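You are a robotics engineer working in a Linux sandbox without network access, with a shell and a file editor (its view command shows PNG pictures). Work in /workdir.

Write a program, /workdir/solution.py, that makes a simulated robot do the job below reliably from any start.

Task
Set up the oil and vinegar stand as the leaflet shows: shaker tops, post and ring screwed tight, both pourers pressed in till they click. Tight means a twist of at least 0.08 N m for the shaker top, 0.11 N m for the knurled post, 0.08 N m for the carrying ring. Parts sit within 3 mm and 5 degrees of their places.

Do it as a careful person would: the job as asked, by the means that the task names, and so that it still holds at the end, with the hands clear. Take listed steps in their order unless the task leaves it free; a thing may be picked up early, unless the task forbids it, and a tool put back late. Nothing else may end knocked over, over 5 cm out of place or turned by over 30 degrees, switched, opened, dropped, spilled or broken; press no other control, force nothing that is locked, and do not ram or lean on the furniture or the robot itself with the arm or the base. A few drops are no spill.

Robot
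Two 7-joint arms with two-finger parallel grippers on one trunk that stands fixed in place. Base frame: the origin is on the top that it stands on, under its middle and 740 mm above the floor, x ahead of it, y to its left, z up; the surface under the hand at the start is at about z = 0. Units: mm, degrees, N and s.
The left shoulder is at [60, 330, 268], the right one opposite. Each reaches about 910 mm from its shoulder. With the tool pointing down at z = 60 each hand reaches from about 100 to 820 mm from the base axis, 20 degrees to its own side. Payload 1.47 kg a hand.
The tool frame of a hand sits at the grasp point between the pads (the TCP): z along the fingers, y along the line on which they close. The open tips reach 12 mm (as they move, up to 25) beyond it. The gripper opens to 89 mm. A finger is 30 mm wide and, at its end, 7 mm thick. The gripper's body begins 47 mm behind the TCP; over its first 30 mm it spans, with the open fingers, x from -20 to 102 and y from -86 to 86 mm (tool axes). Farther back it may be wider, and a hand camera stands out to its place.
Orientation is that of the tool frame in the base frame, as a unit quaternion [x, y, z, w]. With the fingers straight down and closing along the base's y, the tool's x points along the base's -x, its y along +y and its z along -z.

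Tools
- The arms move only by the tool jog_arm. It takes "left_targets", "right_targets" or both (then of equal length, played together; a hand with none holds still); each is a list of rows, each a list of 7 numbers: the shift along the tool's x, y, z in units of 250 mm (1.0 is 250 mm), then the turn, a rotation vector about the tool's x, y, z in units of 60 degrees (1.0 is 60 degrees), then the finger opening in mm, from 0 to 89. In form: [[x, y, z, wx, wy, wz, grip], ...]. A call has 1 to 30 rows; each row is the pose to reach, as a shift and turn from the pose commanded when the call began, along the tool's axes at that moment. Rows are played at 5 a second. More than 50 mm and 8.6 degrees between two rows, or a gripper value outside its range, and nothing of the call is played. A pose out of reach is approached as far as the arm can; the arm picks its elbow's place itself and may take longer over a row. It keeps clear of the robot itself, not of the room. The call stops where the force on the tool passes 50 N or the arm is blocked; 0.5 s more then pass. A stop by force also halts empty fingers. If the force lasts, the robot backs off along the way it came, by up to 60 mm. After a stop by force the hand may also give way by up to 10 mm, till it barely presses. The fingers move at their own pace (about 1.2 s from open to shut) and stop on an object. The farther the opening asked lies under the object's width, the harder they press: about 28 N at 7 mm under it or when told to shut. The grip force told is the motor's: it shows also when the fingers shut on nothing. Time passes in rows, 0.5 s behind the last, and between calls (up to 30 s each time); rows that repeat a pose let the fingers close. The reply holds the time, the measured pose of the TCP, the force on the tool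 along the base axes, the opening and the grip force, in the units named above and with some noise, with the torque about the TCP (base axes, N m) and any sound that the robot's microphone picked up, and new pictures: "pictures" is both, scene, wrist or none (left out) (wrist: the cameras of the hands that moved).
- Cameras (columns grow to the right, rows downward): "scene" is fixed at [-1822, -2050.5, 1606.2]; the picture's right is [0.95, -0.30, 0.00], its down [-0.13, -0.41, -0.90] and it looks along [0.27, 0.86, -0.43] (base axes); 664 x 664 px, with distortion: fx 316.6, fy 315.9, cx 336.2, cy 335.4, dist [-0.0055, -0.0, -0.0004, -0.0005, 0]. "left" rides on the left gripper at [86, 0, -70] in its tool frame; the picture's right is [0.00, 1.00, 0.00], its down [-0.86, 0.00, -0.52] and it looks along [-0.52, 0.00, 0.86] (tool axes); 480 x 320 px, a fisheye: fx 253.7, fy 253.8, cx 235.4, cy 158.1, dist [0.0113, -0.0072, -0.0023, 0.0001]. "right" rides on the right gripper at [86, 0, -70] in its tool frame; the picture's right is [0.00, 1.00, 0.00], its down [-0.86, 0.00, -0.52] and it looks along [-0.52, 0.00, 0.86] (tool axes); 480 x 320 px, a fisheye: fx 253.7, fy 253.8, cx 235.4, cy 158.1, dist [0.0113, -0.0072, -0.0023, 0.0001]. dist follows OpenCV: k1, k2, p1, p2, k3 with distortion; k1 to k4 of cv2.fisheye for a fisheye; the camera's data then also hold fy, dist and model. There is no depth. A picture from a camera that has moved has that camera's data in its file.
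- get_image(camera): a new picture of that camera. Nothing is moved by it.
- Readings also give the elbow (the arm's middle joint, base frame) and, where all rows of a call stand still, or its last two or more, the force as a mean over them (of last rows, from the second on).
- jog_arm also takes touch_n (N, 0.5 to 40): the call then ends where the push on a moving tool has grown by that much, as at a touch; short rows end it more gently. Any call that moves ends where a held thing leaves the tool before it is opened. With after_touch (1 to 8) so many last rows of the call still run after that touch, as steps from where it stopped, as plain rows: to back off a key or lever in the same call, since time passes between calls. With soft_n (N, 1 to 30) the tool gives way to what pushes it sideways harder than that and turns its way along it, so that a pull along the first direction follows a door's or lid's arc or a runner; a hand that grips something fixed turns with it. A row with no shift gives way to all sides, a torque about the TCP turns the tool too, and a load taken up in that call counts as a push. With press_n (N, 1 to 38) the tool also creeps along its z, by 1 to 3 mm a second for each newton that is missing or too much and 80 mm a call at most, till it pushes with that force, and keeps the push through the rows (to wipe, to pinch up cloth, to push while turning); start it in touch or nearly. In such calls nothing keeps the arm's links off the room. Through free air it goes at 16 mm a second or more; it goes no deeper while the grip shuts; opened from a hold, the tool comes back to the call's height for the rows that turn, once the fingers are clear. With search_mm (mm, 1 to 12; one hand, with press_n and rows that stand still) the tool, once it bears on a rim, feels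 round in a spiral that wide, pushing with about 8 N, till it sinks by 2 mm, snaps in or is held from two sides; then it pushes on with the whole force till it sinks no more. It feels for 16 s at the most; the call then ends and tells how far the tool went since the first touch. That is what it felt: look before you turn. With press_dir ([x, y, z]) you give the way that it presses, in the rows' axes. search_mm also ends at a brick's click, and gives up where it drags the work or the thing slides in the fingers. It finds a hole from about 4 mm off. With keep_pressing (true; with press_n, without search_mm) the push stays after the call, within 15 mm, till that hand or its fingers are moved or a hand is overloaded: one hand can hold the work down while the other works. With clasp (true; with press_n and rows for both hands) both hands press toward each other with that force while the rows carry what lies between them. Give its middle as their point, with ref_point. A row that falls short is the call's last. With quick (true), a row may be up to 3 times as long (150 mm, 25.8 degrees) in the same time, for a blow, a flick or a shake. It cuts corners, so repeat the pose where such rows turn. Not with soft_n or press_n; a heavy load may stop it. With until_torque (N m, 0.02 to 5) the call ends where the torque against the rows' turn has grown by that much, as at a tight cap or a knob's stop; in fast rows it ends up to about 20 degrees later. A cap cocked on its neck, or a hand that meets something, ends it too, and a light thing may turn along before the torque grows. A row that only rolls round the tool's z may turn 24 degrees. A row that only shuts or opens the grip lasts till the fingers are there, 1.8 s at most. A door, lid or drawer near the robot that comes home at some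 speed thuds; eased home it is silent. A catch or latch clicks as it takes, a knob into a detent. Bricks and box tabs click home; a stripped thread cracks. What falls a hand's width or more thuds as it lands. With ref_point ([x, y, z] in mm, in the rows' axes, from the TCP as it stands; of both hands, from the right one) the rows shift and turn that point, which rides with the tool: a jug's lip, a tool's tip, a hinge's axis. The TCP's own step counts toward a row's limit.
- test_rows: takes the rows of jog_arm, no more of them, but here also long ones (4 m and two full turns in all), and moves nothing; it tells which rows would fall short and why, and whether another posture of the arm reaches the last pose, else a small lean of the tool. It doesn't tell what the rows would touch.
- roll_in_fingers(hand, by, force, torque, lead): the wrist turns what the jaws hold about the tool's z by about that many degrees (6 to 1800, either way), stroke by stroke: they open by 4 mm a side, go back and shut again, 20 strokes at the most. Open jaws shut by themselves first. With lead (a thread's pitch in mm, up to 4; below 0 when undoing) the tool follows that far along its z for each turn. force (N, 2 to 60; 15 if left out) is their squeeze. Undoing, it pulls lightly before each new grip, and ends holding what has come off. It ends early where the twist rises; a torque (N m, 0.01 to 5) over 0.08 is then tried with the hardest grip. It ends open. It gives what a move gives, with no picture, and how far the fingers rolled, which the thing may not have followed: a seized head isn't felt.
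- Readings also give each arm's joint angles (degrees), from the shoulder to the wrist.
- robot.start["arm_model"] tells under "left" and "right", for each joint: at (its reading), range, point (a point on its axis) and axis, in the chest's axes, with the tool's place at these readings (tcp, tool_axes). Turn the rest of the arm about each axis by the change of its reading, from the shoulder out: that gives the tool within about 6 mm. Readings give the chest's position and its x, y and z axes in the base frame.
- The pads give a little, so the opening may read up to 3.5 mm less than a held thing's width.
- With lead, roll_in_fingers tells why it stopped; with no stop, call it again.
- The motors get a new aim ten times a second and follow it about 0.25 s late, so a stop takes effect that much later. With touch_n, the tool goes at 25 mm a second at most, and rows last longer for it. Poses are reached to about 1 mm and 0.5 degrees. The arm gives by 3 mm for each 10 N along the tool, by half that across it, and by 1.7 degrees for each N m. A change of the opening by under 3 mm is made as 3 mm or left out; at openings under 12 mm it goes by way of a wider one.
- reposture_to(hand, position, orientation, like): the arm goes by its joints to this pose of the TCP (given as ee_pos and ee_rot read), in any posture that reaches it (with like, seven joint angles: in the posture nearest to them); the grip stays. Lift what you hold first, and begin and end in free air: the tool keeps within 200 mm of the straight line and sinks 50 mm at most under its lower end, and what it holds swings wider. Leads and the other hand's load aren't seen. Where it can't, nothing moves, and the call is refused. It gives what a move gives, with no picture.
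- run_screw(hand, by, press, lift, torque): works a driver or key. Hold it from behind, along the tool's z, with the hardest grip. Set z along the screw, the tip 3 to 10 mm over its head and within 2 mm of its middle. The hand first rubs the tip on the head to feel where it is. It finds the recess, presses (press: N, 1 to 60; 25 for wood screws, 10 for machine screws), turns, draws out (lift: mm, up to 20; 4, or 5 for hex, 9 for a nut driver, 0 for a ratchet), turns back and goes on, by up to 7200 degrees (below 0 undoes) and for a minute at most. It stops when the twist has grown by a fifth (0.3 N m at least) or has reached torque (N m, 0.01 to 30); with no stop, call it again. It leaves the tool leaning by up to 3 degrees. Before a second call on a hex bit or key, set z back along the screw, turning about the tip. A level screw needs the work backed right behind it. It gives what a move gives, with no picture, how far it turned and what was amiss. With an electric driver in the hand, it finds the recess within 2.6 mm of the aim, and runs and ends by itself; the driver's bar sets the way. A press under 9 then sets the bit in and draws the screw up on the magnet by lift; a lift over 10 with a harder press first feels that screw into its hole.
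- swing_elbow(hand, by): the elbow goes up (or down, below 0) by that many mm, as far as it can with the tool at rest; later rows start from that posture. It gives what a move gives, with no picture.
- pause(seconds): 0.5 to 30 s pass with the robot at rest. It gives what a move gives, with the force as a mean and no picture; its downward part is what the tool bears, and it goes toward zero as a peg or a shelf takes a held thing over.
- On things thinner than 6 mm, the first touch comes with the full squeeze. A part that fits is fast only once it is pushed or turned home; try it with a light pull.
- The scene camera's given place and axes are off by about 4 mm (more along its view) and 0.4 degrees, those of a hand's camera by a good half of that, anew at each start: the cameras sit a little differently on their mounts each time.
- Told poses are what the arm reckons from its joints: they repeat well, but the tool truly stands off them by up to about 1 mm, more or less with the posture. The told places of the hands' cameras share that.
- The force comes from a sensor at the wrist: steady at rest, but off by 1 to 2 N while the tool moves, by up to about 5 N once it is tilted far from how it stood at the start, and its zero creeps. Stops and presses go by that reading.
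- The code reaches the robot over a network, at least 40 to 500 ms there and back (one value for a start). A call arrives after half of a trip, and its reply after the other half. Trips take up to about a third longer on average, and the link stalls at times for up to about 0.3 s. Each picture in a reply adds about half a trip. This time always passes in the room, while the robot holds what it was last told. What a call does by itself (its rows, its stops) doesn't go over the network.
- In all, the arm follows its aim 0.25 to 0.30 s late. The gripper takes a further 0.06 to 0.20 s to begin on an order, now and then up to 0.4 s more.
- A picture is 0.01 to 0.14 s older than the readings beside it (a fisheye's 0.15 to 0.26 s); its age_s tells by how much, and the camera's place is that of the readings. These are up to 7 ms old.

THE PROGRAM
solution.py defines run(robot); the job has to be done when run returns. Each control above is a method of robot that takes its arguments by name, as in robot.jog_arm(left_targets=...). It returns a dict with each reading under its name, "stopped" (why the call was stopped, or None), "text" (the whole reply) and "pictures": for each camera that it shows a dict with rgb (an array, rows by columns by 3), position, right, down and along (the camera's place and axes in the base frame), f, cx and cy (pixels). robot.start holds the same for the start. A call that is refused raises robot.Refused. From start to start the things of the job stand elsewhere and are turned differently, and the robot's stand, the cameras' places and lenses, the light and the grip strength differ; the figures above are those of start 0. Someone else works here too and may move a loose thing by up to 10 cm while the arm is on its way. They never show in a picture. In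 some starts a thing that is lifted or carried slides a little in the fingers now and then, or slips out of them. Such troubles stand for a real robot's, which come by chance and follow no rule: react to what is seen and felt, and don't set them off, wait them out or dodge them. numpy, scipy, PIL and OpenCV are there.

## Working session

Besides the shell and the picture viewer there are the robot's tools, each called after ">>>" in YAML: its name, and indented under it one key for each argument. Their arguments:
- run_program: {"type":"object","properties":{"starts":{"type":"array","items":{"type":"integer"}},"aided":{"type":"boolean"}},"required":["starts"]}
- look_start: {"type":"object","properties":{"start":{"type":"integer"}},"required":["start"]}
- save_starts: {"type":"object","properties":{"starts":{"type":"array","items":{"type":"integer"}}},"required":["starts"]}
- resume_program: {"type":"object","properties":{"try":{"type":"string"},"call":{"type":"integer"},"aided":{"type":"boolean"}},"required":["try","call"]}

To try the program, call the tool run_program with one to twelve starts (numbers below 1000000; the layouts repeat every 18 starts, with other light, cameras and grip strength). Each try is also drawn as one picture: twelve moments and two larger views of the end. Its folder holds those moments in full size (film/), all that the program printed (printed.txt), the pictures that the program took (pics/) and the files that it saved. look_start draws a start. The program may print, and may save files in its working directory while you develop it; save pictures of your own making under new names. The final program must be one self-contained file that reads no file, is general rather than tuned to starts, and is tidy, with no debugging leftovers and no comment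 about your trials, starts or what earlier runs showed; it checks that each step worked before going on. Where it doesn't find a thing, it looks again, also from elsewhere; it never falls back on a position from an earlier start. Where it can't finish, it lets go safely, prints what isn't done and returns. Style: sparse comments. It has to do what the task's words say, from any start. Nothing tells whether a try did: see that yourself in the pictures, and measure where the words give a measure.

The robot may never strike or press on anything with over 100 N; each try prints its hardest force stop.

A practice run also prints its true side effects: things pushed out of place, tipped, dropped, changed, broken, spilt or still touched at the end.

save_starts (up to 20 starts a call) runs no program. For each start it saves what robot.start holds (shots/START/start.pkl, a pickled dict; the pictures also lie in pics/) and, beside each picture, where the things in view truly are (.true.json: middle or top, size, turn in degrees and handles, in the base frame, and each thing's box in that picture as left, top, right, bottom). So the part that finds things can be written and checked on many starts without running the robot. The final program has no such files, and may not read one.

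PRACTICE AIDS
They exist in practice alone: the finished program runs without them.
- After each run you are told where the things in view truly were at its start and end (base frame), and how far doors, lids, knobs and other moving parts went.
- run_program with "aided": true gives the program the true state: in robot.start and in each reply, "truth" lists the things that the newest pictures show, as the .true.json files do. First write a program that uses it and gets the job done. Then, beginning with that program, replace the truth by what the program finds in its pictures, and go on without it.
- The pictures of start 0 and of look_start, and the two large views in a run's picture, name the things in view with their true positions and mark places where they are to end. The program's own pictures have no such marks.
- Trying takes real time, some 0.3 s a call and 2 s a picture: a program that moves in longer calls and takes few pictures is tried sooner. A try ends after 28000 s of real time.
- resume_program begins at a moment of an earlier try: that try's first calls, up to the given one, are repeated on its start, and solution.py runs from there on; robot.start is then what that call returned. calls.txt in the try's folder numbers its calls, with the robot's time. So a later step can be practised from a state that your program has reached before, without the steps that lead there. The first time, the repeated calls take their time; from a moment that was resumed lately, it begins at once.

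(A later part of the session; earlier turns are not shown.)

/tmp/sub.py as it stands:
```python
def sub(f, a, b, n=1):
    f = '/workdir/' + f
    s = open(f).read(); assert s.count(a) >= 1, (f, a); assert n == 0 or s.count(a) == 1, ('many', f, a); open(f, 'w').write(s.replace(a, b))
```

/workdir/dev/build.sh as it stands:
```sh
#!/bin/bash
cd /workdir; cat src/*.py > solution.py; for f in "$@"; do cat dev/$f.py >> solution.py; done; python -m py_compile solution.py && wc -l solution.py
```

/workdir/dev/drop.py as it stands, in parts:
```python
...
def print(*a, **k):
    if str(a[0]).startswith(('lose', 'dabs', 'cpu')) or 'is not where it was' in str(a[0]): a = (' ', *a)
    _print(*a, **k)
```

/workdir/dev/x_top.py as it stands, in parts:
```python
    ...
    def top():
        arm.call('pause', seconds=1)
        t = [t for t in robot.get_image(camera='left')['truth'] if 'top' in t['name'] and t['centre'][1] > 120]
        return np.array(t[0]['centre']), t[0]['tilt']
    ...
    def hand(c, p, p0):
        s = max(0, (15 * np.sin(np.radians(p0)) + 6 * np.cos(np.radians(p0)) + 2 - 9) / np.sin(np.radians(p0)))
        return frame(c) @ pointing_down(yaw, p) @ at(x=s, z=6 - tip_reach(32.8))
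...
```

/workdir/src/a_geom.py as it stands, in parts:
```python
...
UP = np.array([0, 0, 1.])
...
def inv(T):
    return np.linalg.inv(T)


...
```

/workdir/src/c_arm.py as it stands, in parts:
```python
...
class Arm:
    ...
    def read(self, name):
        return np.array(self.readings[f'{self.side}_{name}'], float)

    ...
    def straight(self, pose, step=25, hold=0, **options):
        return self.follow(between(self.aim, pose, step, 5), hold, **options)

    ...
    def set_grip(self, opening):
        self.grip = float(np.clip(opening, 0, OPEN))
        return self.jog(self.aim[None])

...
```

```bash
cd /workdir && cat src/a_geom.py src/b_shapes.py src/d_view.py
```

```text
"""Sets up the oil and vinegar stand: finds the parts with the hand cameras, then fits them in the leaflet's order."""
from collections import Counter, namedtuple
from copy import copy

import cv2
import numpy as np
from scipy.sparse.csgraph import dijkstra
from scipy.spatial.distance import cdist
from scipy.spatial.transform import Rotation

HANDS = ('left', 'right')
OPEN = 89.0
FRONT, WALL = -390, 490  # the table's edges, from the middle of the stand
UP = np.array([0, 0, 1.])
RNG = np.random.default_rng(0)


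class Trouble(Exception):
    """A step did not go as planned."""


# ---------------------------------------------------------------- poses (4 x 4, mm and degrees)

def unit(v):
    return v / (np.linalg.norm(v, axis=-1, keepdims=True) + 1e-12)


def frame(position=(0, 0, 0), turn=(0, 0, 0)):
    position, turn = np.broadcast_arrays(np.asarray(position, float), np.asarray(turn, float))
    T = np.tile(np.eye(4), turn.shape[:-1] + (1, 1))
    T[..., :3, :3] = Rotation.from_rotvec(np.radians(turn).reshape(-1, 3)).as_matrix().reshape(turn.shape + (3,))
    T[..., :3, 3] = position
    return T


def at(x=0, y=0, z=0):
    return frame(np.stack(np.broadcast_arrays(x, y, z), -1))


def rot_y(angle):
    return frame(turn=np.multiply.outer(angle, [0, 1, 0]))


def rot_z(angle):
    return frame(turn=np.multiply.outer(angle, [0, 0, 1]))


def turn_of(T):
    return Rotation.from_matrix(T[..., :3, :3]).as_rotvec(degrees=True)


def inv(T):
    return np.linalg.inv(T)


def apply(T, points):
    return points @ np.swapaxes(T[..., :3, :3], -1, -2) + T[..., None, :3, 3]


def length(v):
    return np.linalg.norm(v, axis=-1)


def angle_between(a, b):
    return np.degrees(np.arccos(np.clip(np.sum(unit(a) * unit(b), -1), -1, 1)))


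def pointing_down(yaw, pitch=0):
    """A positive pitch raises the camera's side of the hand."""
    return rot_z(yaw) @ rot_y(180 + np.asarray(pitch))


def between(A, B, step, angle):
    """Poses on the straight way from A to B, without A."""
    D = inv(A) @ B
    shift, turn = D[:3, 3], turn_of(D)
    n = int(max(length(shift) / step, length(turn) / angle)) + 1
    share = np.arange(1, n + 1)[:, None] / n
    return A @ frame(share * shift, share * turn)


# ---------------------------------------------------------------- shapes

WHITE, BLACK, GREEN, RED, BRASS, WOOD, TABLE, FINGER, HOLE, UNSEEN, INNER = range(11)
# How a material stands out at its outline: the change of red, green and blue. The first four take any contrast.
OUTLINED = (FINGER,)
TINTS = np.zeros((11, 3))
TINTS[[BRASS, WOOD, FINGER, HOLE]] = [.7, .7, -1.4], [1.4, -.7, -.7], [-.6, -.6, -.6], [-.6, -.6, -.6]


def slab(x0, x1, y0, y1, z0, z1, kind=WHITE):
    """A solid is an upright box or cone: middle x, y, z, half sizes, lower and upper radius, material."""
    return [(x0 + x1) / 2, (y0 + y1) / 2, (z0 + z1) / 2, abs(x1 - x0) / 2, abs(y1 - y0) / 2, (z1 - z0) / 2, 0, 0, kind]


def square(half, z0, z1, kind=WHITE, x=0, y=0):
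    return slab(x - half, x + half, y - half, y + half, z0, z1, kind)


def drum(r, z0, z1, kind=WHITE, x=0, y=0):
    return [x, y, (z0 + z1) / 2, 0, 0, (z1 - z0) / 2, r, r, kind]


def cones(outline, kind=WHITE):
    return [[0, 0, (z0 + z1) / 2, 0, 0, (z1 - z0) / 2, r0, r1, kind] for (r0, z0), (r1, z1) in zip(outline, outline[1:])]


def distance_to(solids, points):
    d = points[:, None] - solids[:, :3]
    radius = solids[:, 6] + (solids[:, 7] - solids[:, 6]) * np.clip(.5 + .5 * d[..., 2] / solids[:, 5], 0, 1)
    dx, dy, dz = np.moveaxis(np.abs(d) - solids[:, 3:6], -1, 0)
    across = np.hypot(np.maximum(dx, 0), np.maximum(dy, 0)) + np.minimum(np.maximum(dx, dy), 0) - radius
    return (np.hypot(np.maximum(across, 0), np.maximum(dz, 0)) + np.minimum(np.maximum(across, dz), 0)).min(-1)


def along_line(a, b, spacing):
    n = max(1, int(length(b - a) / spacing))
    return a + (np.arange(n)[:, None] + .5) / n * (b - a)


def round_about(radius, spacing):
    a = np.linspace(0, 2 * np.pi, max(8, int(2 * np.pi * radius / spacing)), endpoint=False)
    return np.c_[np.cos(a), np.sin(a), 0 * a]


def on_solids(solids, turns, heights):
    """Points on the walls of the solids, at so many turns round them and at heights from -1 to 1."""
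    ring = np.c_[np.cos(2 * np.pi * turns), np.sin(2 * np.pi * turns), 0 * turns]
    radius = solids[..., 6] + (heights + 1) / 2 * (solids[..., 7] - solids[..., 6])
    box = ring / np.abs(ring).max(1, keepdims=True) + heights[:, None] * UP
    return solids[..., :3] + ring * radius[..., None] + box * solids[..., 3:6]


def solid_edges(solid, eye, spacing):
    """Rows of point, direction, outward direction and material along the edges of a solid that face the eye.
    A solid that hardly tapers has a rim at its wider end, a true cone has none."""
    middle, (a, b, c, r0, r1), kind = solid[:3], solid[3:8], int(solid[8])
    creases, lines = [], []
    if a:
        corners = middle + np.array([[a, b, 0], [-a, b, 0], [-a, -b, 0], [a, -b, 0]])
        for p, q in zip(corners, np.roll(corners, 1, 0)):
            face = unit(np.cross(UP, q - p))
            creases += [(along_line(p, q, spacing) + c * end, face, end) for end in (UP, -UP)]
            creases.append((along_line(p - c * UP, p + c * UP, spacing), face, unit(p - q)))
    else:
        if abs(r1 - r0) < .2:
            ring = round_about(r0, spacing)
            creases += [(middle + r * ring + c * end, ring, end) for r, end in ((r1, UP), (r0, -UP)) if r == max(r0, r1)]
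        e = eye - middle
        cosine = ((r0 + r1) / 2 + e[2] * (r1 - r0) / (2 * c)) / (np.hypot(*e[:2]) + 1e-9)
        for sign in (1, -1) if abs(cosine) < .98 else ():
            heading = np.arctan2(e[1], e[0]) + sign * np.arccos(cosine)
            side = np.array([np.cos(heading), np.sin(heading), 0])
            p, q = middle - c * UP + r0 * side, middle + c * UP + r1 * side
            lines.append((along_line(p, q, spacing), unit(q - p), side))
    for points, one, two in creases:
        points, one, two = np.broadcast_arrays(points, one, two)
        facing = [np.sum((eye - points) * face, 1) > 0 for face in (one, two)]
        keep = facing[0] ^ facing[1] if kind in OUTLINED else facing[0] | facing[1]
        lines.append((points[keep], np.cross(one, two)[keep], one[keep] if kind == HOLE else (one + two)[keep]))
    return [np.hstack(np.broadcast_arrays(*line, kind))[:, :10] for line in lines]


class Thing:
    """A rigid thing made of solids, and perhaps a hoop (radius, wire radius, height) in its x-z plane.
    It may ride on a host. Its pose is None while it is not found. It counts as found in one of its rests
    when a share of its edges as great as its sharpness shows in the pictures."""
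    host = hoop = last_seen = None
    rests, hunches = [at()], []
    sharpness, sheen, handled, front = .6, np.inf, False, FRONT

    def __init__(self, name, solids, pose=None):
        self.name, self.solids, self.local, hoop = name, np.array(solids, float), pose, self.hoop
        self.hull = self.solids
        if hoop:
            outer = hoop[0] + hoop[1]
            self.hull = np.vstack([self.solids, slab(-outer, outer, -hoop[1], hoop[1], hoop[2] - outer, hoop[2] + outer, BRASS)])
        half = self.hull[:, 3:6] + self.hull[:, 6:8].max(1, keepdims=True) * [1, 1, 0]
        self.low, self.high = (self.hull[:, :3] - half).min(0), (self.hull[:, :3] + half).max(0)
        self.shell = on_solids(self.hull[:, None], np.tile(np.arange(16) / 16, 3), np.repeat([-1, 0, 1], 16))
        self.skin, self.skin_kinds = self.spread_skin(length(half) * np.where(self.hull[:, 8] <= TABLE, 1, 1e-6))

    def spread_skin(self, shares, n=64):
        """Points spread evenly just under the surface, and their materials."""
        i = np.arange(n)
        solids = self.hull[np.searchsorted(np.cumsum(shares) / shares.sum(), (i + .5) / n)]
        solids[:, 3:8] = np.maximum(.96 * solids[:, 3:8] - 1, solids[:, 3:8] / 2)
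        points = on_solids(solids, i * .618, np.clip(4 * (i * .414 % 1) - 2, -1, 1))
        if self.hoop:
            on_hoop = solids[:, 3] > 0
            points[on_hoop] = self.hoop[0] * round_about(on_hoop.sum(), 6.28)[:, [0, 2, 1]] + [0, 0, self.hoop[2]]
        return points, solids[:, 8].astype(int)

    def posed_skin(self, poses):
        """The skin's points, and which show their material: a shiny thing mirrors the table but for its top."""
        points = apply(poses, self.skin)
        return points, points[..., 2] > points[..., 2].max(-1, keepdims=True) - self.sheen

    @property
    def pose(self):
        if self.host is None:
            return self.local
        return None if self.host.pose is None else self.host.pose @ self.local

    @pose.setter
    def pose(self, pose):
        self.local = pose if self.host is None else inv(self.host.pose) @ pose

    def place_on(self, base):
        """The pose on a thing that carries this one, directly or not; None if it does not."""
        if self is base:
            return at()
        below = self.host.place_on(base) if isinstance(self.host, Thing) else None
        return None if below is None else below @ self.local

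    def ride_on(self, host):
        pose, self.host = self.pose, host
        self.pose = pose

    @property
    def middle(self):
        return apply(self.pose, (self.low + self.high)[None] / 2)[0]

    def distance(self, points, far=100, solids=None):
        local = apply(inv(self.pose), points.reshape(-1, 3))
        near = ((local > self.low - far) & (local < self.high + far)).all(1)
        d = np.full(len(local), 1e3)
        d[near] = distance_to(self.hull if solids is None else solids, local[near])
        return d.reshape(points.shape[:-1])

    def hides(self, points, eye):
        middle, size = self.middle, length(self.high - self.low) / 2
        way = unit(eye - points)
        nearest = np.sum((middle - points) * way, 1)
        passing = length(points + nearest[:, None] * way - middle) < size
        steps = np.maximum(nearest[passing, None] - size, 0) + np.linspace(1, 2 * size, int(min(size, 70)))
        steps = np.minimum(steps, length(eye - points[passing])[:, None])
        hidden = np.zeros(len(points), bool)
        samples = points[passing, None] + steps[..., None] * way[passing, None]
        hidden[passing] = (self.distance(samples, 0, self.solids) < -.3).any(1)
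        return hidden

    def edges(self, eye, spacing):
        out = [line for solid in self.solids if solid[8] not in (TABLE, UNSEEN) for line in solid_edges(solid, eye, spacing)]
        if self.hoop:
            ring = round_about(self.hoop[0], spacing)[:, [0, 2, 1]]
            core, tangent = ring * self.hoop[0] + [0, 0, self.hoop[2]], np.cross(ring, [0, 1, 0])
            for side in np.multiply.outer([1, -1], unit(np.cross(tangent, eye - core))):
                out.append(np.hstack(np.broadcast_arrays(core + self.hoop[1] * side, tangent, side, BRASS))[:, :10])
        return np.vstack(out)

    def balls(self):
        out = []
        for x, y, z, a, b, c, r0, r1, _ in self.hull:
            r = max(a, b, r0, r1)
            if c > 2:
                out += [[x, y, z + dz, r] for dz in np.linspace(-1, 1, int(c / r) + 1) * max(c - r, 0)]
        return np.array(out)


class Ground:
    """The table with things on it, as a map of heights."""

    def __init__(self, things):
        self.heights = np.zeros((2000, 2000), np.float32)
        for points in sorted((p for thing in things for p in apply(thing.pose, thing.shell)), key=lambda p: p[:, 2].max()):
            cv2.fillConvexPoly(self.heights, cv2.convexHull(np.int32(points[:, :2] + 1000)), points[:, 2].max())

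    def depth(self, points):
        """How far the points lie under the surface."""
        x, y = np.moveaxis(np.int32(points[..., :2] + 1000).clip(0, 1999), -1, 0)
        return self.heights[y, x] - points[..., 2]

    def settle(self, thing, poses):
        return at(z=self.depth(apply(poses, thing.skin)).max(-1) + 1) @ poses


def tip_reach(opening):
    """How far the finger tips lie beyond the TCP."""
    return np.sqrt(55 ** 2 - (opening / 2 - 9) ** 2) - 30


FINGER_ENDS = [slab(-15.35, 14.15, side * 44.9 + .4, side * 52.5 + .4, -6.4, 11.6, FINGER) for side in (1, -1)]


def hand_solids(opening):
    tip, y = tip_reach(opening), opening / 2
    return [slab(-22, 22, -50, 50, -120, -42)] + [solid for side in (1, -1) for solid in (
        slab(-16.5, 16.5, side * (y - .5), side * (y + 12), tip - 50, tip + 1),
        slab(-20, 20, side * (y + 1), side * (y + 44), tip - 110, tip - 42))]


def hand_balls(opening):
    tip, y = tip_reach(opening), opening / 2
    finger = [[x, y + 3.5, tip - 3.5, 3.5] for x in (-12, 0, 12)]
    finger += [[x, y + 6.5, tip - dz, 7] for x in (-9, 9) for dz in (18, 32, 46)]
    finger += [[0, y + 12, tip - 58, 15], [0, y + 31, tip - 73, 16], [0, 30, -68, 24], [0, 22, -110, 32]]
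    body = [[0, 0, -68, 24], [-38, 0, -101, 24], [88, 0, -80, 24], [58, 0, -110, 18], [0, 0, -155, 48],
            [0, 0, -205, 42], [0, 0, -250, 45]]
    return np.vstack([finger, np.multiply(finger, [1, -1, 1, 1]), body])


# ---------------------------------------------------------------- pictures

SWELL = .3


def told_pose(picture):
    pose = at(*picture['position'])
    pose[:3, :3] = Rotation.from_matrix(np.transpose([picture[k] for k in ('right', 'down', 'along')])).as_matrix()
    return pose


class View:
    """One fisheye picture, with the camera's pose and the things that stood in its way."""

    def __init__(self, picture, pose, blockers=()):
        self.pose, self.blockers = pose, blockers
        self.focal, self.centre = np.array([picture['f'], picture['fy']]), np.array([picture['cx'], picture['cy']])
        self.lens = np.r_[picture['dist'][::-1], 1]
        self.image = 130 * np.log(cv2.GaussianBlur(np.asarray(picture['rgb'], np.float32), (0, 0), .6) + 30)

    @property
    def eye(self):
        return self.pose[:3, 3]

    def project(self, points):
        p = (points - self.eye) @ self.pose[:3, :3]
        r = np.hypot(p[..., 0], p[..., 1]) + 1e-9
        angle = np.arctan2(r, p[..., 2])
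        bent = angle * np.polyval(self.lens, np.minimum(angle, 1.2) ** 2)
        return p[..., :2] * (bent / r)[..., None] * self.focal + self.centre

    def pixels(self):
        return np.dstack(np.indices(self.image.shape[:2])[::-1])

    def rays(self):
        p = (self.pixels() - self.centre) / self.focal
        angle = bent = length(p)[..., None] + 1e-9
        for _ in range(3):
            angle = bent / np.polyval(self.lens, angle ** 2)
        return np.dstack([p * np.sin(angle) / bent, np.cos(angle)]) @ self.pose[:3, :3].T

    def inside(self, uv, border=3):
        size = np.array(self.image.shape[1::-1]) - 1
        return ((uv > border) & (uv < size - border)).all(-1) & (length((uv - self.centre) / self.focal) < 1.04)

    def sample(self, image, uv):
        uv = uv.astype(np.float32)
        return cv2.remap(image, uv[..., 0], uv[..., 1], cv2.INTER_LINEAR, borderMode=cv2.BORDER_REPLICATE)

    def silhouette(self, shells):
        mask = np.zeros(self.image.shape[:2], np.uint8)
        for points in shells:
            points = points[angle_between(points - self.eye, self.pose[:3, 2]) < 85]
            if len(points) > 2:
                cv2.fillConvexPoly(mask, cv2.convexHull(np.rint(self.project(points)).astype(np.int32)), 1)
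        return mask

    def covered(self, things, grow=2, kind=None):
        """The pixels that the things, or their solids of one kind, cover."""
        mask = np.zeros(self.image.shape[:2], np.uint8)
        for thing in things:
            shells = apply(thing.pose, thing.shell if kind is None else thing.shell[thing.hull[:, 8] == kind])
            mask |= self.silhouette(np.maximum(shells, [-np.inf, -np.inf, 0]))
        return cv2.dilate(mask, np.ones((2 * grow + 1,) * 2, np.uint8)) > 0

    def visible_edges(self, thing, others):
        spacing = max(1.5, length(thing.middle - self.eye) / 80)
        edges = thing.edges(apply(inv(thing.pose), self.eye[None])[0], spacing)
        world = apply(thing.pose, edges[:, :3])
        keep = self.inside(self.project(world))
        for blocker in [thing, *self.blockers, *others]:
            keep[keep] = ~blocker.hides(world[keep], self.eye)
        edges = edges[keep]
        uv, normals = self.outline(thing.pose, edges)
        for kind in np.unique(edges[:, 9]):
            body = self.silhouette(apply(thing.pose, thing.shell[:len(thing.solids)][thing.solids[:, 8] == kind]))
            edges[(edges[:, 9] == kind) & (self.sample(body, (uv + 2 * normals)[None])[0] > 0), 9] = INNER
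        return edges

    def outline(self, pose, edges):
        """Where the edge points fall, and their outward normals."""
        points, tangents, outward = np.hsplit(edges[:, :9], 3)
        uv, ahead, out = self.project(apply(pose, np.stack([points, points + .2 * tangents, points + .2 * outward])))
        normals = unit(ahead - uv) @ [[0, 1], [-1, 0]]
        return uv, normals * np.sign(np.sum(normals * (out - uv), 1, keepdims=True))

    def across_edges(self, pose, edges, reach):
        """The edge points' places and normals, and the contrast at half-pixel steps along these."""
        (uv, normals), tints = self.outline(pose, edges), TINTS[edges[:, 9].astype(int)]
        offsets = np.arange(-reach - .5, reach + .75, .5)
        colours = self.sample(self.image, uv[:, None] + offsets[:, None] * normals[:, None])
        if reach < 5:  # on the log scale a blurred edge would shift toward its dark side
            colours = np.exp(colours / 130)
            colours *= 130 / colours.mean(1, keepdims=True)
        drop = colours[:, :-2] - colours[:, 2:]
        plain = np.where(tints.any(1), .3, 1)[:, None] * length(drop)
        return uv, normals, np.maximum(np.sum(drop * tints[:, None], -1), plain)


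def nearest_edge(contrast):
    """Offset in pixels and contrast of the best peak near the middle of each row."""
    n, size = contrast.shape
    offsets = (np.arange(size) - size // 2) / 2
    peak = np.zeros((n, size))
    middle = contrast[:, 1:-1]
    peak[:, 1:-1] = middle * ((middle >= contrast[:, :-2]) & (middle > contrast[:, 2:]))
    best = np.clip(np.argmax(np.sqrt(peak) * np.exp(-offsets ** 2 / 4), 1), 1, size - 2)
    a, b, c = (contrast[np.arange(n), best + k] for k in (-1, 0, 1))
    return offsets[best] + np.clip((c - a) / (4 * (2 * b - a - c) + 1e-6), -.3, .3), peak[np.arange(n), best]


def fit(thing, views, sigma, pivot=None, others=()):
    """Moves the thing, by shifts and turns of about sigma in the pivot's axes, till its edges meet the pictures'.
    Returns the share of its visible edges that found one, or NaN if it is out of sight."""
    pivot = at(*thing.middle) if pivot is None else pivot
    start, sigma, move = inv(pivot) @ thing.pose, np.array(sigma, float), np.zeros(6)

    def posed(moves):
        return pivot @ frame(moves[..., :3] * sigma[:3], moves[..., 3:] * sigma[3:]) @ start

    def measure(reach):
        slopes, contrasts = [], []
        for view, edges in seen:
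            uv, normals, contrast = view.across_edges(thing.pose, edges, reach)
            shifted = view.project(apply(posed(move + .01 * np.eye(6)), edges[:, :3]))
            slopes.append(np.sum((shifted - uv) * normals, -1).T / .01)
            contrasts.append(contrast)
        return np.vstack(slopes), np.vstack(contrasts)

    for spread in (1.1, .3):
        seen = [(view, edges) for view in views if len(edges := view.visible_edges(thing, others))]
        if sum(len(edges) for _, edges in seen) < 12:
            return np.nan
        slopes, contrast = measure(40)
        some = RNG.permutation(len(slopes))[:350]
        slopes, contrast = slopes[some] * spread, contrast[some] / (contrast[some] + 20)
        scale, best = np.sqrt(np.mean(np.sum(slopes ** 2, 1))), np.zeros((1, 6))
        for share in (1, .35, .12):
            blur = np.clip(.5 * share * scale, 1, 5)
            score = cv2.GaussianBlur(contrast, (0, 1), blur) - .7 * cv2.GaussianBlur(contrast, (0, 1), 3 * blur + 4)
            trials = np.vstack([best, best[RNG.integers(len(best), size=1200)] + share * RNG.normal(size=(1200, 6))])
            columns = np.clip(np.rint(2 * trials @ slopes.T + 80).astype(int), 0, 160)
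            merit = score[np.arange(len(slopes)), columns].mean(1) - .001 * np.sum((move + spread * trials) ** 2, 1)
            best = trials[np.argsort(-merit)[:10]]
        move = move + spread * best[0]
        thing.pose = posed(move)
    for _ in range(4):
        slopes, contrast = measure(3)
        offset, strength = nearest_edge(contrast)
        weight = strength / (strength + 15) / (1 + (offset / .6) ** 2) ** 2
        weighted = slopes.T * weight
        # A shift of all edges outward or inward may be blur, so it tells little of the distance.
        weighted -= np.outer(weighted.sum(1), weight) / (weight.sum() + SWELL ** -2)
        move = move + np.linalg.solve(weighted @ slopes + np.eye(6), weighted @ offset - move)
        thing.pose = posed(move)
    inner = np.vstack([edges for _, edges in seen])[:, 9] == INNER
    return np.average((np.abs(offset) < 1) & (strength > 7), weights=np.where(inner, .3, 1))
```

```bash
cd /workdir && cat src/c_arm.py dev/drop.py dev/aid.py dev/x_top.py
```

```text
# ---------------------------------------------------------------- arms

FOLDED = np.array([0, -45, 0, 125, 0, 100, 0.])


class Arm:
    """One arm's kinematics, with the third joint kept still (at zero the elbow is up), and its jog commands."""

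    def __init__(self, robot, side, readings):
        self.robot, self.side, self.readings = robot, side, readings
        model = readings['arm_model'][side]
        chest = at(*readings['chest position'])
        chest[:3, :3] = np.transpose(readings['chest axes'])
        self.zero = np.array(model['at'])
        self.limits = np.array(model['range']) + [4, -4]
        self.limits[5, 0] = 12
        self.points = apply(chest, np.array(model['point']))
        self.axes = unit(np.array(model['axis']) @ chest[:3, :3].T)
        self.cross = np.cross(np.eye(3), self.axes[:, None])
        tool = at(*model['tcp'])
        tool[:3, :3] = np.transpose(model['tool_axes'])
        self.tool = chest @ tool
        self.base = self.points[0] * [1, 1, 0]
        self.outward = np.sign(self.forward(FOLDED[None])[2][0, 3, 1] * self.base[1])
        self.aim, self.grip = self.pose, min(self.width, OPEN)
        self.load = self.hold = self.held_width = self.grasp = None
        self.heard = ''
        self.parked, self.failed = FOLDED, np.zeros((0, 7))

    def read(self, name):
        return np.array(self.readings[f'{self.side}_{name}'], float)

    @property
    def pose(self):
        return frame(self.read('ee_pos'), Rotation.from_quat(self.read('ee_rot')).as_rotvec(degrees=True))

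    @property
    def joints(self):
        return self.read('joint angles')

    @property
    def width(self):
        return float(self.read('width'))

    def forward(self, q):
        """Tool poses, joint points and joint axes for rows of joint angles."""
        a = np.radians(q - self.zero)[:, :, None, None]
        turns = np.eye(3) + np.sin(a) * self.cross + (1 - np.cos(a)) * (self.cross @ self.cross)
        T = np.tile(np.eye(4), (len(q), 1, 1))
        points, axes = np.empty((2, len(q), 7, 3))
        R, t = T[:, :3, :3], T[:, :3, 3]
        for i in range(7):
            points[:, i], axes[:, i] = R @ self.points[i] + t, R @ self.axes[i]
            R[:] = R @ turns[:, i]
            t[:] = points[:, i] - R @ self.points[i]
        return T @ self.tool, points, axes

    def facing(self, points):
        d = points - self.base
        return np.degrees(np.arctan2(d[..., 1], d[..., 0])) * np.sign(self.axes[0, 2])

    def solve(self, poses, seed=None):
        """Joint angles for the poses, and which of the poses are within reach."""
        poses = poses.reshape(-1, 4, 4)
        q = np.zeros((len(poses), 7)) + ([0, 0, 0, 105, 0, 75, 0] if seed is None else seed)
        if seed is None:
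            q[:, 0] = self.facing(poses[:, :3, 3] - 250 * poses[:, :3, 2])
            T, _, axes = self.forward(q)
            D = inv(T) @ poses
            roll = np.degrees(np.arctan2(D[:, 1, 0] - D[:, 0, 1], D[:, 0, 0] + D[:, 1, 1]))
            q[:, 6] = roll * np.sign(np.sum(axes[:, 6] * T[:, :3, 2], 1))
        left = np.arange(len(q))
        for _ in range(25):
            if not len(left):
                break
            T, points, axes = self.forward(q[left])
            miss = np.hstack([(poses[left, :3, 3] - T[:, :3, 3]) / 300, np.radians(turn_of(poses[left] @ inv(T)))])
            J = np.concatenate([np.cross(axes, T[:, None, :3, 3] - points) / 300, axes], 2)
            J[:, 2] = 0
            step = (J @ np.linalg.solve(J.transpose(0, 2, 1) @ J + 2e-3 * np.eye(6), miss[..., None]))[..., 0]
            q[left] += np.degrees(step / np.maximum(1, 2 * np.abs(step).max(1, keepdims=True)))
            left = left[np.abs(miss).max(1) > 5e-4]
        q = (q + 180) % 360 - 180
        ok = self.allows(q)
        ok[left] = False
        return q, ok

    def allows(self, q):
        return ((q > self.limits[:, 0]) & (q < self.limits[:, 1])).all(-1) & (q[..., 3] > 24)

    def shuns(self, q):
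        """Whether the postures are close to one that the arm failed to take."""
        return (np.abs(q[:, None] - self.failed)[..., :6].max(-1) < 8).any(1)

    def links(self, q):
        """Tool poses, and balls round the upper arm and the forearm; the last two are housings that stand out sideways."""
        T, points, axes = self.forward(q)
        shoulder, elbow, wrist = points[:, 1], points[:, 3], points[:, 5]
        bend = wrist + axes[:, 4] * np.sum((elbow - wrist) * axes[:, 4], 1, keepdims=True)
        centres = [wrist + (bend - wrist) * k for k in (0, .2, .4, .6, .8, 1)]
        centres += [elbow, points[:, 2], (points[:, 2] + shoulder) / 2, (wrist + T[:, :3, 3] - 247 * T[:, :3, 2]) / 2]
        centres += [elbow + 62 * self.outward * axes[:, 3], bend + 35 * self.outward * axes[:, 3]]
        return T, np.stack(centres, 1), np.array([55, 48, 48, 50, 50, 50, 62, 62, 68, 52, 48, 48.])

    def balls(self, q, opening, load=None):
        T, centres, radii = self.links(q)
        hand = hand_balls(opening) if load is None else np.vstack([hand_balls(opening), load])
        return np.hstack([centres, apply(T, hand[:, :3])]), np.r_[radii, hand[:, 3]]

    def load_balls(self):
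        if self.load is None:
            return None
        balls = self.load.balls()
        return np.c_[apply(self.load.local, balls[:, :3]), balls[:, 3]]

    def spill_angle(self, q):
        if self.load is None or not self.load.spills:
            return np.zeros(len(q))
        return angle_between((self.forward(q)[0] @ self.load.local)[:, :3, 2], UP)

    def levelled(self, q):
        """Postures near to these in which an open vessel in the hand stands upright."""
        if not self.spill_angle(q).any():
            return q
        poses = self.forward(q)[0]
        axis = (poses @ self.load.local)[:, :3, 2]
        righting = frame(turn=unit(np.cross(axis, UP)) * angle_between(axis, UP)[:, None])
        poses[:, :3, :3] = (righting @ poses)[:, :3, :3]
        q, ok = self.solve(poses, q)
        return q[ok]

    def call(self, tool, **options):
        try:
            reply = getattr(self.robot, tool)(**options)
        except self.robot.Refused as refusal:
            raise Trouble(f'{tool} was refused: {refusal}')
        self.readings.update(reply)
        self.heard += str(reply.get('heard', ''))
        return reply

    def lost_load(self):
        return self.load is not None and self.width < self.held_width - 4

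    def jog(self, poses, hold=0, **options):
        """Plays the poses as rows. Returns the reply; only a stop that the options ask for is no trouble."""
        D = inv(self.aim) @ poses
        rows = np.c_[D[:, :3, 3] / 250, turn_of(D) / 60, np.full(len(D), self.grip)].tolist()
        reply = self.call('jog_arm', pictures='none', **{f'{self.side}_targets': rows + rows[-1:] * hold}, **options)
        short = any('out of reach' in key for key in reply)
        self.aim = self.pose if reply['stopped'] or short or 'press_n' in options else poses[-1]
        if self.load is None and 'left the tool' in (reply['stopped'] or ''):
            return self.straight(poses[-1], step=10, **options)
        if reply['stopped'] and not ('asked' in reply['stopped'] or 'press_n' in options) or short:
            raise Trouble(reply['stopped'] or 'out of reach')
        return reply

    def follow(self, poses, hold=0, **options):
        for start in range(0, len(poses), 26):
            reply = self.jog(poses[start:start + 26], hold if start + 26 >= len(poses) else 0, **options)
            if reply['stopped']:
                break
        return reply

    def straight(self, pose, step=25, hold=0, **options):
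        return self.follow(between(self.aim, pose, step, 5), hold, **options)

    def roll(self, pose, start, end):
        self.follow(pose @ rot_z(np.linspace(start, end, int(abs(end - start) / 22) + 2)[1:]))
        return end

        self.grip = float(np.clip(opening, 0, OPEN))
        return self.jog(self.aim[None])

    def repose(self, q):
        pose = self.forward(q[None])[0][0]
        self.failed = np.vstack([self.failed, q])
        reply = self.call('reposture_to', hand=self.side, position=pose[:3, 3].tolist(), like=q.tolist(),
                          orientation=Rotation.from_matrix(pose[:3, :3]).as_quat().tolist())
        self.failed = self.failed[:-1]
        self.aim = self.pose if reply['stopped'] else pose
        if reply['stopped'] or self.lost_load():
            raise Trouble(reply['stopped'] or f'the {self.load.name} slipped out')



_bring = Job.bring_over
DROP = dict(at=None)
def bring_over(self, arm, seats):
    r = _bring(self, arm, seats); part = arm.load
    if 'rng' not in DROP:
        DROP['rng'] = np.random.default_rng(int(self.sight.last[arm].focal[0] * 10 + self.sight.last[arm].centre[0] * 1000)); DROP['first'] = DROP['rng'].integers(8)
    if self.stops is None and not getattr(part, 'dropped', False) and self.parts.index(part) >= DROP['first']:
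        part.dropped = True
        arm.straight(at(*DROP['rng'].normal(0, 9, 2), 5) @ arm.aim)
        err = self.sight.lose(part); arm.load = None; arm.set_grip(arm.width + 14)
        DROP['at'], DROP['part'] = NV[0], part; print('  DROP', part.name)
        raise Trouble('  dropped')
    return r
Job.bring_over = bring_over
_look = Sight.look
def look(self, arm):
    if DROP['at'] is not None:
        if DROP['part'].host is DROP['part'].base: print('RECOVERED', DROP['part'].name, NV[0] - DROP['at']); DROP['at'] = None
        elif NV[0] > DROP['at'] + 32: print('GIVE UP', DROP['part'].name, [(t['centre'], t['tilt']) for t in TRUTH if DROP['part'].name in t['name']]); raise Done()
    return _look(self, arm)
Sight.look = look
class Done(Exception): pass
_jr = Job.run
def jrun(self):
    try: _jr(self)
    except Done: pass
Job.run = jrun
_print = print
def print(*a, **k):
    if str(a[0]).startswith(('lose', 'dabs', 'cpu')) or 'is not where it was' in str(a[0]): a = (' ', *a)
    _print(*a, **k)


# ======== dev aid
import pickle, time, traceback
np.set_printoptions(precision=1, suppress=True, linewidth=250)
import builtins
LOG = open('log.txt', 'w')
def print(*a, **k):
    builtins.print(*a, file=LOG, flush=True)
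    if not str(a[0]).startswith((' ', 'VIEW', 'screwed')): builtins.print(NV[0], *[str(x)[-700:] for x in a])
FITS = []; TRUTH = []; NV = [0]; T0 = time.process_time()
_call = Arm.call
NC = [0]; CAP = 900
def call(self, tool, **o):
    NC[0] += 1
    if NC[0] > CAP: raise RuntimeError('call cap')
    try: r = _call(self, tool, **o)
    except Trouble: print('  REFUSED', tool, np.round(self.joints), np.round(o.get('like', [])), np.round(o.get('position', []))); raise
    extra = {k: v for k, v in r.items() if not k.startswith(('left_', 'right_', 'chest', 'stopped', 'left joints', 'right joints')) and k not in ('text', 'pictures', 'truth', 'clock')}
    if tool != 'pause':
        rows = o.get(self.side + '_targets', [])
        print(f"  {r['clock']:.0f} {self.side[0]} {tool[:3]}{len(rows) or ''}", {k: v for k, v in o.items() if k in ('touch_n', 'until_torque', 'search_mm')} or '', self.pose[:3, 3], 'q', np.round(self.joints).astype(int), 'w', self.width, 'F', self.read('wrist_force'), 'Tz %.2f' % self.read('wrist_torque')[2], (r['stopped'] or '').replace('stopped in ', '')[:75], extra or '')
    return r
Arm.call = call
_take = Sight.take_in
def take_in(self, arm, p):
    v = _take(self, arm, p); v.truth = list(TRUTH); v.n = NV[0]
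    import sys
    if sys._getframe(1).f_code.co_name != 'look': return v
    NV[0] += 1; v.n = NV[0]; why = sys._getframe(2).f_code.co_name; why = sys._getframe(3).f_code.co_name if why == 'look_round' else why
    print('VIEW', v.n, why, arm.side, 'cpu %.0f' % (time.process_time() - T0))
    pickle.dump(dict(picture={**p, 'rgb': cv2.imencode('.png', p['rgb'])[1]}, pose=v.pose, tcp=arm.pose, side=arm.side, why=why, truth=v.truth, width=arm.width,
                     blockers=[(b.name, b.solids, b.pose) for b in v.blockers], things=[(t.name, t.pose, getattr(t.host, 'name', getattr(t.host, 'side', None))) for t in self.cell.things]), open(f'v{v.n:03d}.pkl', 'wb'))
    return v
Sight.take_in = take_in
def vs_truth(thing, truth):
    ts = [t for t in truth if thing.name in t['name']]
    if not ts: return ''
    t = min(ts, key=lambda t: length(t['centre'] - thing.middle)); return f"truth {t['centre']} {t['yaw']} {t['tilt']} err {thing.middle - t['centre'] if thing.name != 'leaflet' else (thing.pose - true_pose(t))[:3, 3]}"
_verify = Sight.verify
def verify(self, *a):
    QUIET[0] = True; r = _verify(self, *a); QUIET[0] = False; return r
Sight.verify = verify
_adopt = Sight.adopt
def adopt(self, thing, support, pose):
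    r = _adopt(self, thing, support, pose)
    if r:
        msg = vs_truth(thing, [t for e in self.evidence[::-1] for t in e.view.truth]); u = round(support, 2)
        print('refound' if thing.handled else '  found', thing.name, len(self.evidence), u, thing.middle, np.round(angle_between(thing.pose[:3, 2], UP)), msg)
        ts = [length(t['centre'] - thing.middle) for e in self.evidence for t in e.view.truth if thing.name in t['name']]
        if ts and min(ts) > (40 if thing.name == 'leaflet' else 8) and thing.name != 'plinth': print('BAD FIND', thing.name, u, thing.middle, msg)
    return r
Sight.adopt = adopt
_lower = Job.lower
def lower(self, arm, seat, *a):
    h = _lower(self, arm, seat, *a); print('  dab', arm.load.name, 'h %.1f' % h, 'fit %.1f' % (arm.load.pose - seat)[2, 3]); DAB[0] += 1; return h
Job.lower = lower
DAB = [0]
_dab = Job.dab_in
def dab_in(self, arm, *a):
    DAB[0] = 0
    try: _dab(self, arm, *a)
    finally:
        if DAB[0] > 1: print('dabs', arm.load.name, DAB[0])
Job.dab_in = dab_in
_lose = Sight.lose
def lose(self, thing):
    import sys
    print('lose', thing.name, 'in', sys._getframe(1).f_code.co_name, thing.middle, vs_truth(thing, TRUTH)); return _lose(self, thing)
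Sight.lose = lose
_screw = Job.screw
def screw(self, part):
    try: _screw(self, part)
    finally: print('screwed', part.name, part.turned)
Job.screw = screw
_fit = fit
def fit(thing, views, sigma, pivot=None, others=()):
    if thing.name != 'fingers' and not QUIET[0]:
        FITS.append(dict(view=views[-1].n, name=thing.name, solids=thing.solids, before=thing.pose, sigma=sigma, pivot=pivot, others=[(o.name, o.pose) for o in others], held=isinstance(thing.host, Arm))); pickle.dump(FITS, open('fits.pkl', 'wb'))
    before = thing.pose; u = _fit(thing, views, sigma, pivot, others); d = thing.pose @ inv(before)
    if thing.name == 'fingers': print('    cal', round(u, 2), thing.pose[:3, 3]); return u
    if not QUIET[0]:
        msg = vs_truth(thing, views[-1].truth)
        print('    fit', thing.name, round(u, 2), 'moved', thing.pose[:3, 3] - before[:3, 3], turn_of(d), msg)
    return u
QUIET = [False]
_run = run
def run(robot):
    _get = robot.get_image
    def get_image(**k):
        r = _get(**k); TRUTH[:] = r.get('truth') or []; return r
    robot.get_image = get_image
    try: _run(robot)
    except Exception: print(traceback.format_exc())
    print('cpu', time.process_time() - T0)
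def true_pose(t):
    c, name = np.array(t['centre'], float), t['name']
    if 'leaflet' in name: return at(c[0], c[1], 0) @ rot_z(t['yaw']) @ Leaflet.rests[0]
    if t['tilt'] < 3 or not any(k in name for k in ('ring', 'pourer', 'bottle', 'shaker', 'post')):
        return at(c[0], c[1], t['foot_top_z'][0]) @ rot_z(t['yaw'])
    if 'ring' in name: return at(*c) @ rot_z(t['yaw'] - 90) @ rot_y(t['tilt']) @ rot_z(90) @ at(z=-28.3)
    return at(*c) @ rot_z(t['yaw'] + 180) @ rot_y(t['tilt']) @ at(z=-t['size'][2] / 2)

np.set_printoptions(precision=1, suppress=True)
def run(robot):
    robot.start.update(robot.pause(seconds=.5))
    cell = Cell(robot); arm = cell.arms[0]
    def top():
        arm.call('pause', seconds=1)
        t = [t for t in robot.get_image(camera='left')['truth'] if 'top' in t['name'] and t['centre'][1] > 120]
        return np.array(t[0]['centre']), t[0]['tilt']
    c, tilt = top(); yaw = YAW
    def hand(c, p, p0):
        s = max(0, (15 * np.sin(np.radians(p0)) + 6 * np.cos(np.radians(p0)) + 2 - 9) / np.sin(np.radians(p0)))
        return frame(c) @ pointing_down(yaw, p) @ at(x=s, z=6 - tip_reach(32.8))
    first = True
    for p0, p1, h in TRIALS:
        if tilt < 10: p0, p1, h = 60, -38, None
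        arm.set_grip(58); P = hand(c * [1, 1, 0] + 9 * UP, p0, p0)
        if first: arm.repose(arm.solve(at(z=100) @ P)[0][0]); first = False
        arm.straight(at(z=50) @ P); arm.straight(P, step=5, touch_n=7); arm.set_grip(0); w = arm.width
        arm.straight(at(z=70) @ P); c = np.array([420, 410, 80.])
        arm.straight(hand(c, p0, p0)); arm.follow(np.array([hand(c, p, p0) for p in np.linspace(p0, p1, 24)]))
        r = arm.straight(hand(c * [1, 1, 0] + (h or 10) * UP, p1, p0), step=2, touch_n=4)
        z = (arm.pose @ inv(hand(np.zeros(3), p1, p0)))[2, 3]
        arm.set_grip(44); arm.straight(arm.aim @ at(z=-80)); t0 = tilt
        arm.straight(hand(c, 20, p0)); c, tilt = top(); print(t0, p0, p1, 'w', w, 'z %.1f' % z, bool(r['stopped']), '->', c, tilt)
        if 80 < tilt < 100:
            arm.set_grip(50); P = hand(c, 0, 1); arm.straight(P, step=5, touch_n=7); arm.set_grip(0); arm.straight(at(z=3) @ P)
            arm.straight(hand(c + 3 * UP, 40, 1)); arm.set_grip(50); arm.straight(hand(c + 70 * UP, 20, 1)); c, tilt = top()
YAW = 90
TRIALS = [(70, -20, None)] * 4 + [(70, -19, None)] * 3 + [(70, -21, None)] * 3 + [(70, -17, None)] * 2 + [(60, -30, None)] * 3
```

```bash
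cd /workdir && python - <<'E'
exec(open('/tmp/sub.py').read())
sub('dev/x_top.py', """        arm.set_grip(44);""", """        f = arm.read('wrist_force')[2]
        arm.straight(hand(c * [1, 1, 0] + (z + .3 * (f - f0) + .2) * UP, p1, p0), hold=3); f2 = arm.read('wrist_force')[2]
        print('F', f0, f, f2, 'z2 %.1f' % (arm.pose @ inv(hand(np.zeros(3), p1, p0)))[2, 3], 'held', top(), end=' ')
        arm.set_grip(44);""")
sub('dev/x_top.py', """        r = arm.straight(hand(c * [1, 1, 0]""", """        f0 = arm.read('wrist_force')[2]
        r = arm.straight(hand(c * [1, 1, 0]""")
s=open('dev/x_top.py').read()
s=s[:s.index('TRIALS = [')]+"TRIALS = [(70, -21, None)] * 2 + [(70, -17, None)] * 2 + [(70, -19, None)] * 2 + [(70, -24, None)] * 2 + [(70, -14, None)] * 2\n"
open('dev/x_top.py','w').write(s)
E
dev/build.sh x_top
```

```text
1768 solution.py
```

>>> resume_program:
  try: "062_start0"
  call: 181
  aided: true

```text
start 0: the program ran to its end; ended at 666 s after 201 calls; force stops 0; side effects: none; picture: runs/065_start0/film.png
truly, at the start (base frame, mm): salt shaker middle [272.0, 148.0, 29.0], turned -31.0 degrees; pepper shaker middle [229.0, -221.0, 29.0], turned 173.0 degrees; oil bottle middle [418.0, 136.0, 58.0], turned -130.0 degrees; vinegar bottle middle [149.0, 120.0, 58.0], turned -165.0 degrees; shaker top middle [257.0, -326.0, 9.0], turned 134.0 degrees; shaker top middle [180.0, -341.0, 9.0], turned -79.0 degrees; knurled post middle [368.0, -246.0, 75.0], turned -91.0 degrees; carrying ring middle [440.0, -21.0, 7.0], turned -56.0 degrees; pourer middle [125.0, -161.0, 11.0], turned 48.0 degrees; leaflet middle [635.0, -140.0, 133.0], turned -100.0 degrees; marble plinth middle [305.0, -50.0, 20.0], turned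 -90.0 degrees
truly, at the end (base frame, mm): salt shaker middle [269.0, -5.0, 49.0], turned 1.0 degrees; pepper shaker middle [269.0, -95.0, 49.0], turned -180.0 degrees; oil bottle middle [418.0, 136.0, 58.0], turned -130.0 degrees; vinegar bottle middle [149.0, 120.0, 58.0], turned -165.0 degrees; shaker top middle [269.0, -5.0, 77.0], turned -143.0 degrees; shaker top middle [421.0, 431.0, 9.0], turned -150.0 degrees; knurled post middle [368.0, -246.0, 75.0], turned -91.0 degrees; carrying ring middle [440.0, -21.0, 7.0], turned -56.0 degrees; pourer middle [67.0, -185.0, 11.0], turned -88.0 degrees; meze plate middle [695.0, 470.0, 10.0], turned -115.0 degrees
F 0.0 0.8 0.0 z2 15.7 held (array([420., 409.,  16.]), 89) 180 70 -21 w 32.4 z 15.6 True -> [420. 409.  17.] 90
F -0.3 0.3 0.1 z2 15.4 held (array([420., 410.,  16.]), 90) 180 70 -21 w 32.4 z 15.3 True -> [420. 432.   9.] 180
F -0.2 0.7 0.0 z2 16.1 held (array([421., 410.,  16.]), 93) 180 70 -17 w 32.4 z 16.1 True -> [421. 432.   9.] 180
F 0.0 0.7 0.4 z2 15.7 held (array([421., 410.,  16.]), 93) 180 70 -17 w 32.4 z 15.7 True -> [415. 432.   9.] 180
F -0.2 0.5 0.4 z2 15.9 held (array([419., 410.,  17.]), 91) 180 70 -19 w 32.8 z 15.9 True -> [420. 410.  17.] 90
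F 0.0 0.7 0.1 z2 16.6 held (array([421., 410.,  16.]), 91) 180 70 -19 w 32.4 z 16.5 True -> [413. 410.  17.] 90
F 0.5 0.3 0.4 z2 17.1 held (array([420., 410.,  17.]), 86) 180 70 -24 w 32.8 z 17.2 True -> [421. 432.   9.] 180
F -0.1 0.4 0.1 z2 16.7 held (array([421., 410.,  17.]), 86) 180 70 -24 w 32.8 z 16.6 True -> [421. 434.   9.] 180
F -0.1 0.2 0.1 z2 15.6 held (array([421., 409.,  17.]), 96) 180 70 -14 w 32.8 z 15.6 True -> [415. 429.   9.] 180
F 0.2 0.6 0.3 z2 15.9 held (array([421., 410.,  17.]), 96) 180 70 -14 w 32.8 z 15.9 True -> [421. 431.   9.] 180
```

```bash
cd /workdir && for d in runs/0[3-5]*; do n=$(grep -ciE "slipped out|left the tool" $d/printed.txt 2>/dev/null); c=$(wc -l < $d/calls.txt); l=$(grep -E "Not done|set up" $d/printed.txt | tail -1 | cut -c1-50); if [ "$c" -gt 250 ]; then echo "$(basename $d) slips=$n calls=$c $l"; fi; done | awk '{n++; if ($2!="slips=0") print} END {print n, "runs"}'
```

```text
030_start3 slips=1 calls=454 
032_start1 slips=1 calls=426 
032_start10 slips=14 calls=720 
032_start8 slips=1 calls=504 
033_start1 slips=1 calls=423 54 The stand is set up.
033_start11 slips=1 calls=465 57 The stand is set up.
033_start12 slips=2 calls=428 55 The stand is set up.
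034_start3 slips=1 calls=500 74 The stand is set up.
034_start6 slips=1 calls=411 54 The stand is set up.
035_start5 slips=1 calls=414 51 The stand is set up.
035_start8 slips=1 calls=615 97 The stand is set up.
039_start17 slips=1 calls=479 
039_start20 slips=2 calls=436 55 The stand is set up.
040_start17 slips=1 calls=454 60 The stand is set up.
040_start23 slips=1 calls=425 51 The stand is set up.
041_start29 slips=1 calls=404 51 The stand is set up.
042_start36 slips=3 calls=508 62 The stand is set up.
043_start38 slips=1 calls=434 56 The stand is set up.
043_start42 slips=1 calls=436 59 The stand is set up.
044_start47 slips=1 calls=617 98 Not done: pourer
044_start48 slips=2 calls=438 58 The stand is set up.
047_start50 slips=1 calls=569 74 The stand is set up.
048_start53 slips=1 calls=422 The stand is set up.
049_start62 slips=1 calls=624 The stand is set up.
056_start74 slips=2 calls=857 123 The stand is set up.
058_start77 slips=1 calls=412 52 The stand is set up.
058_start79 slips=1 calls=408 53 The stand is set up.
058_start81 slips=2 calls=461 61 The stand is set up.
059_start84 slips=1 calls=1149 Not done: salt shaker, pepper shaker, shaker top, 
117 runsbash: runs/032_start11/calls.txt: No such file or directory
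bash: [: : integer expected
bash: runs/032_start7/calls.txt: No such file or directory
bash: [: : integer expected
bash: runs/032_start9/calls.txt: No such file or directory
bash: [: : integer expected
```

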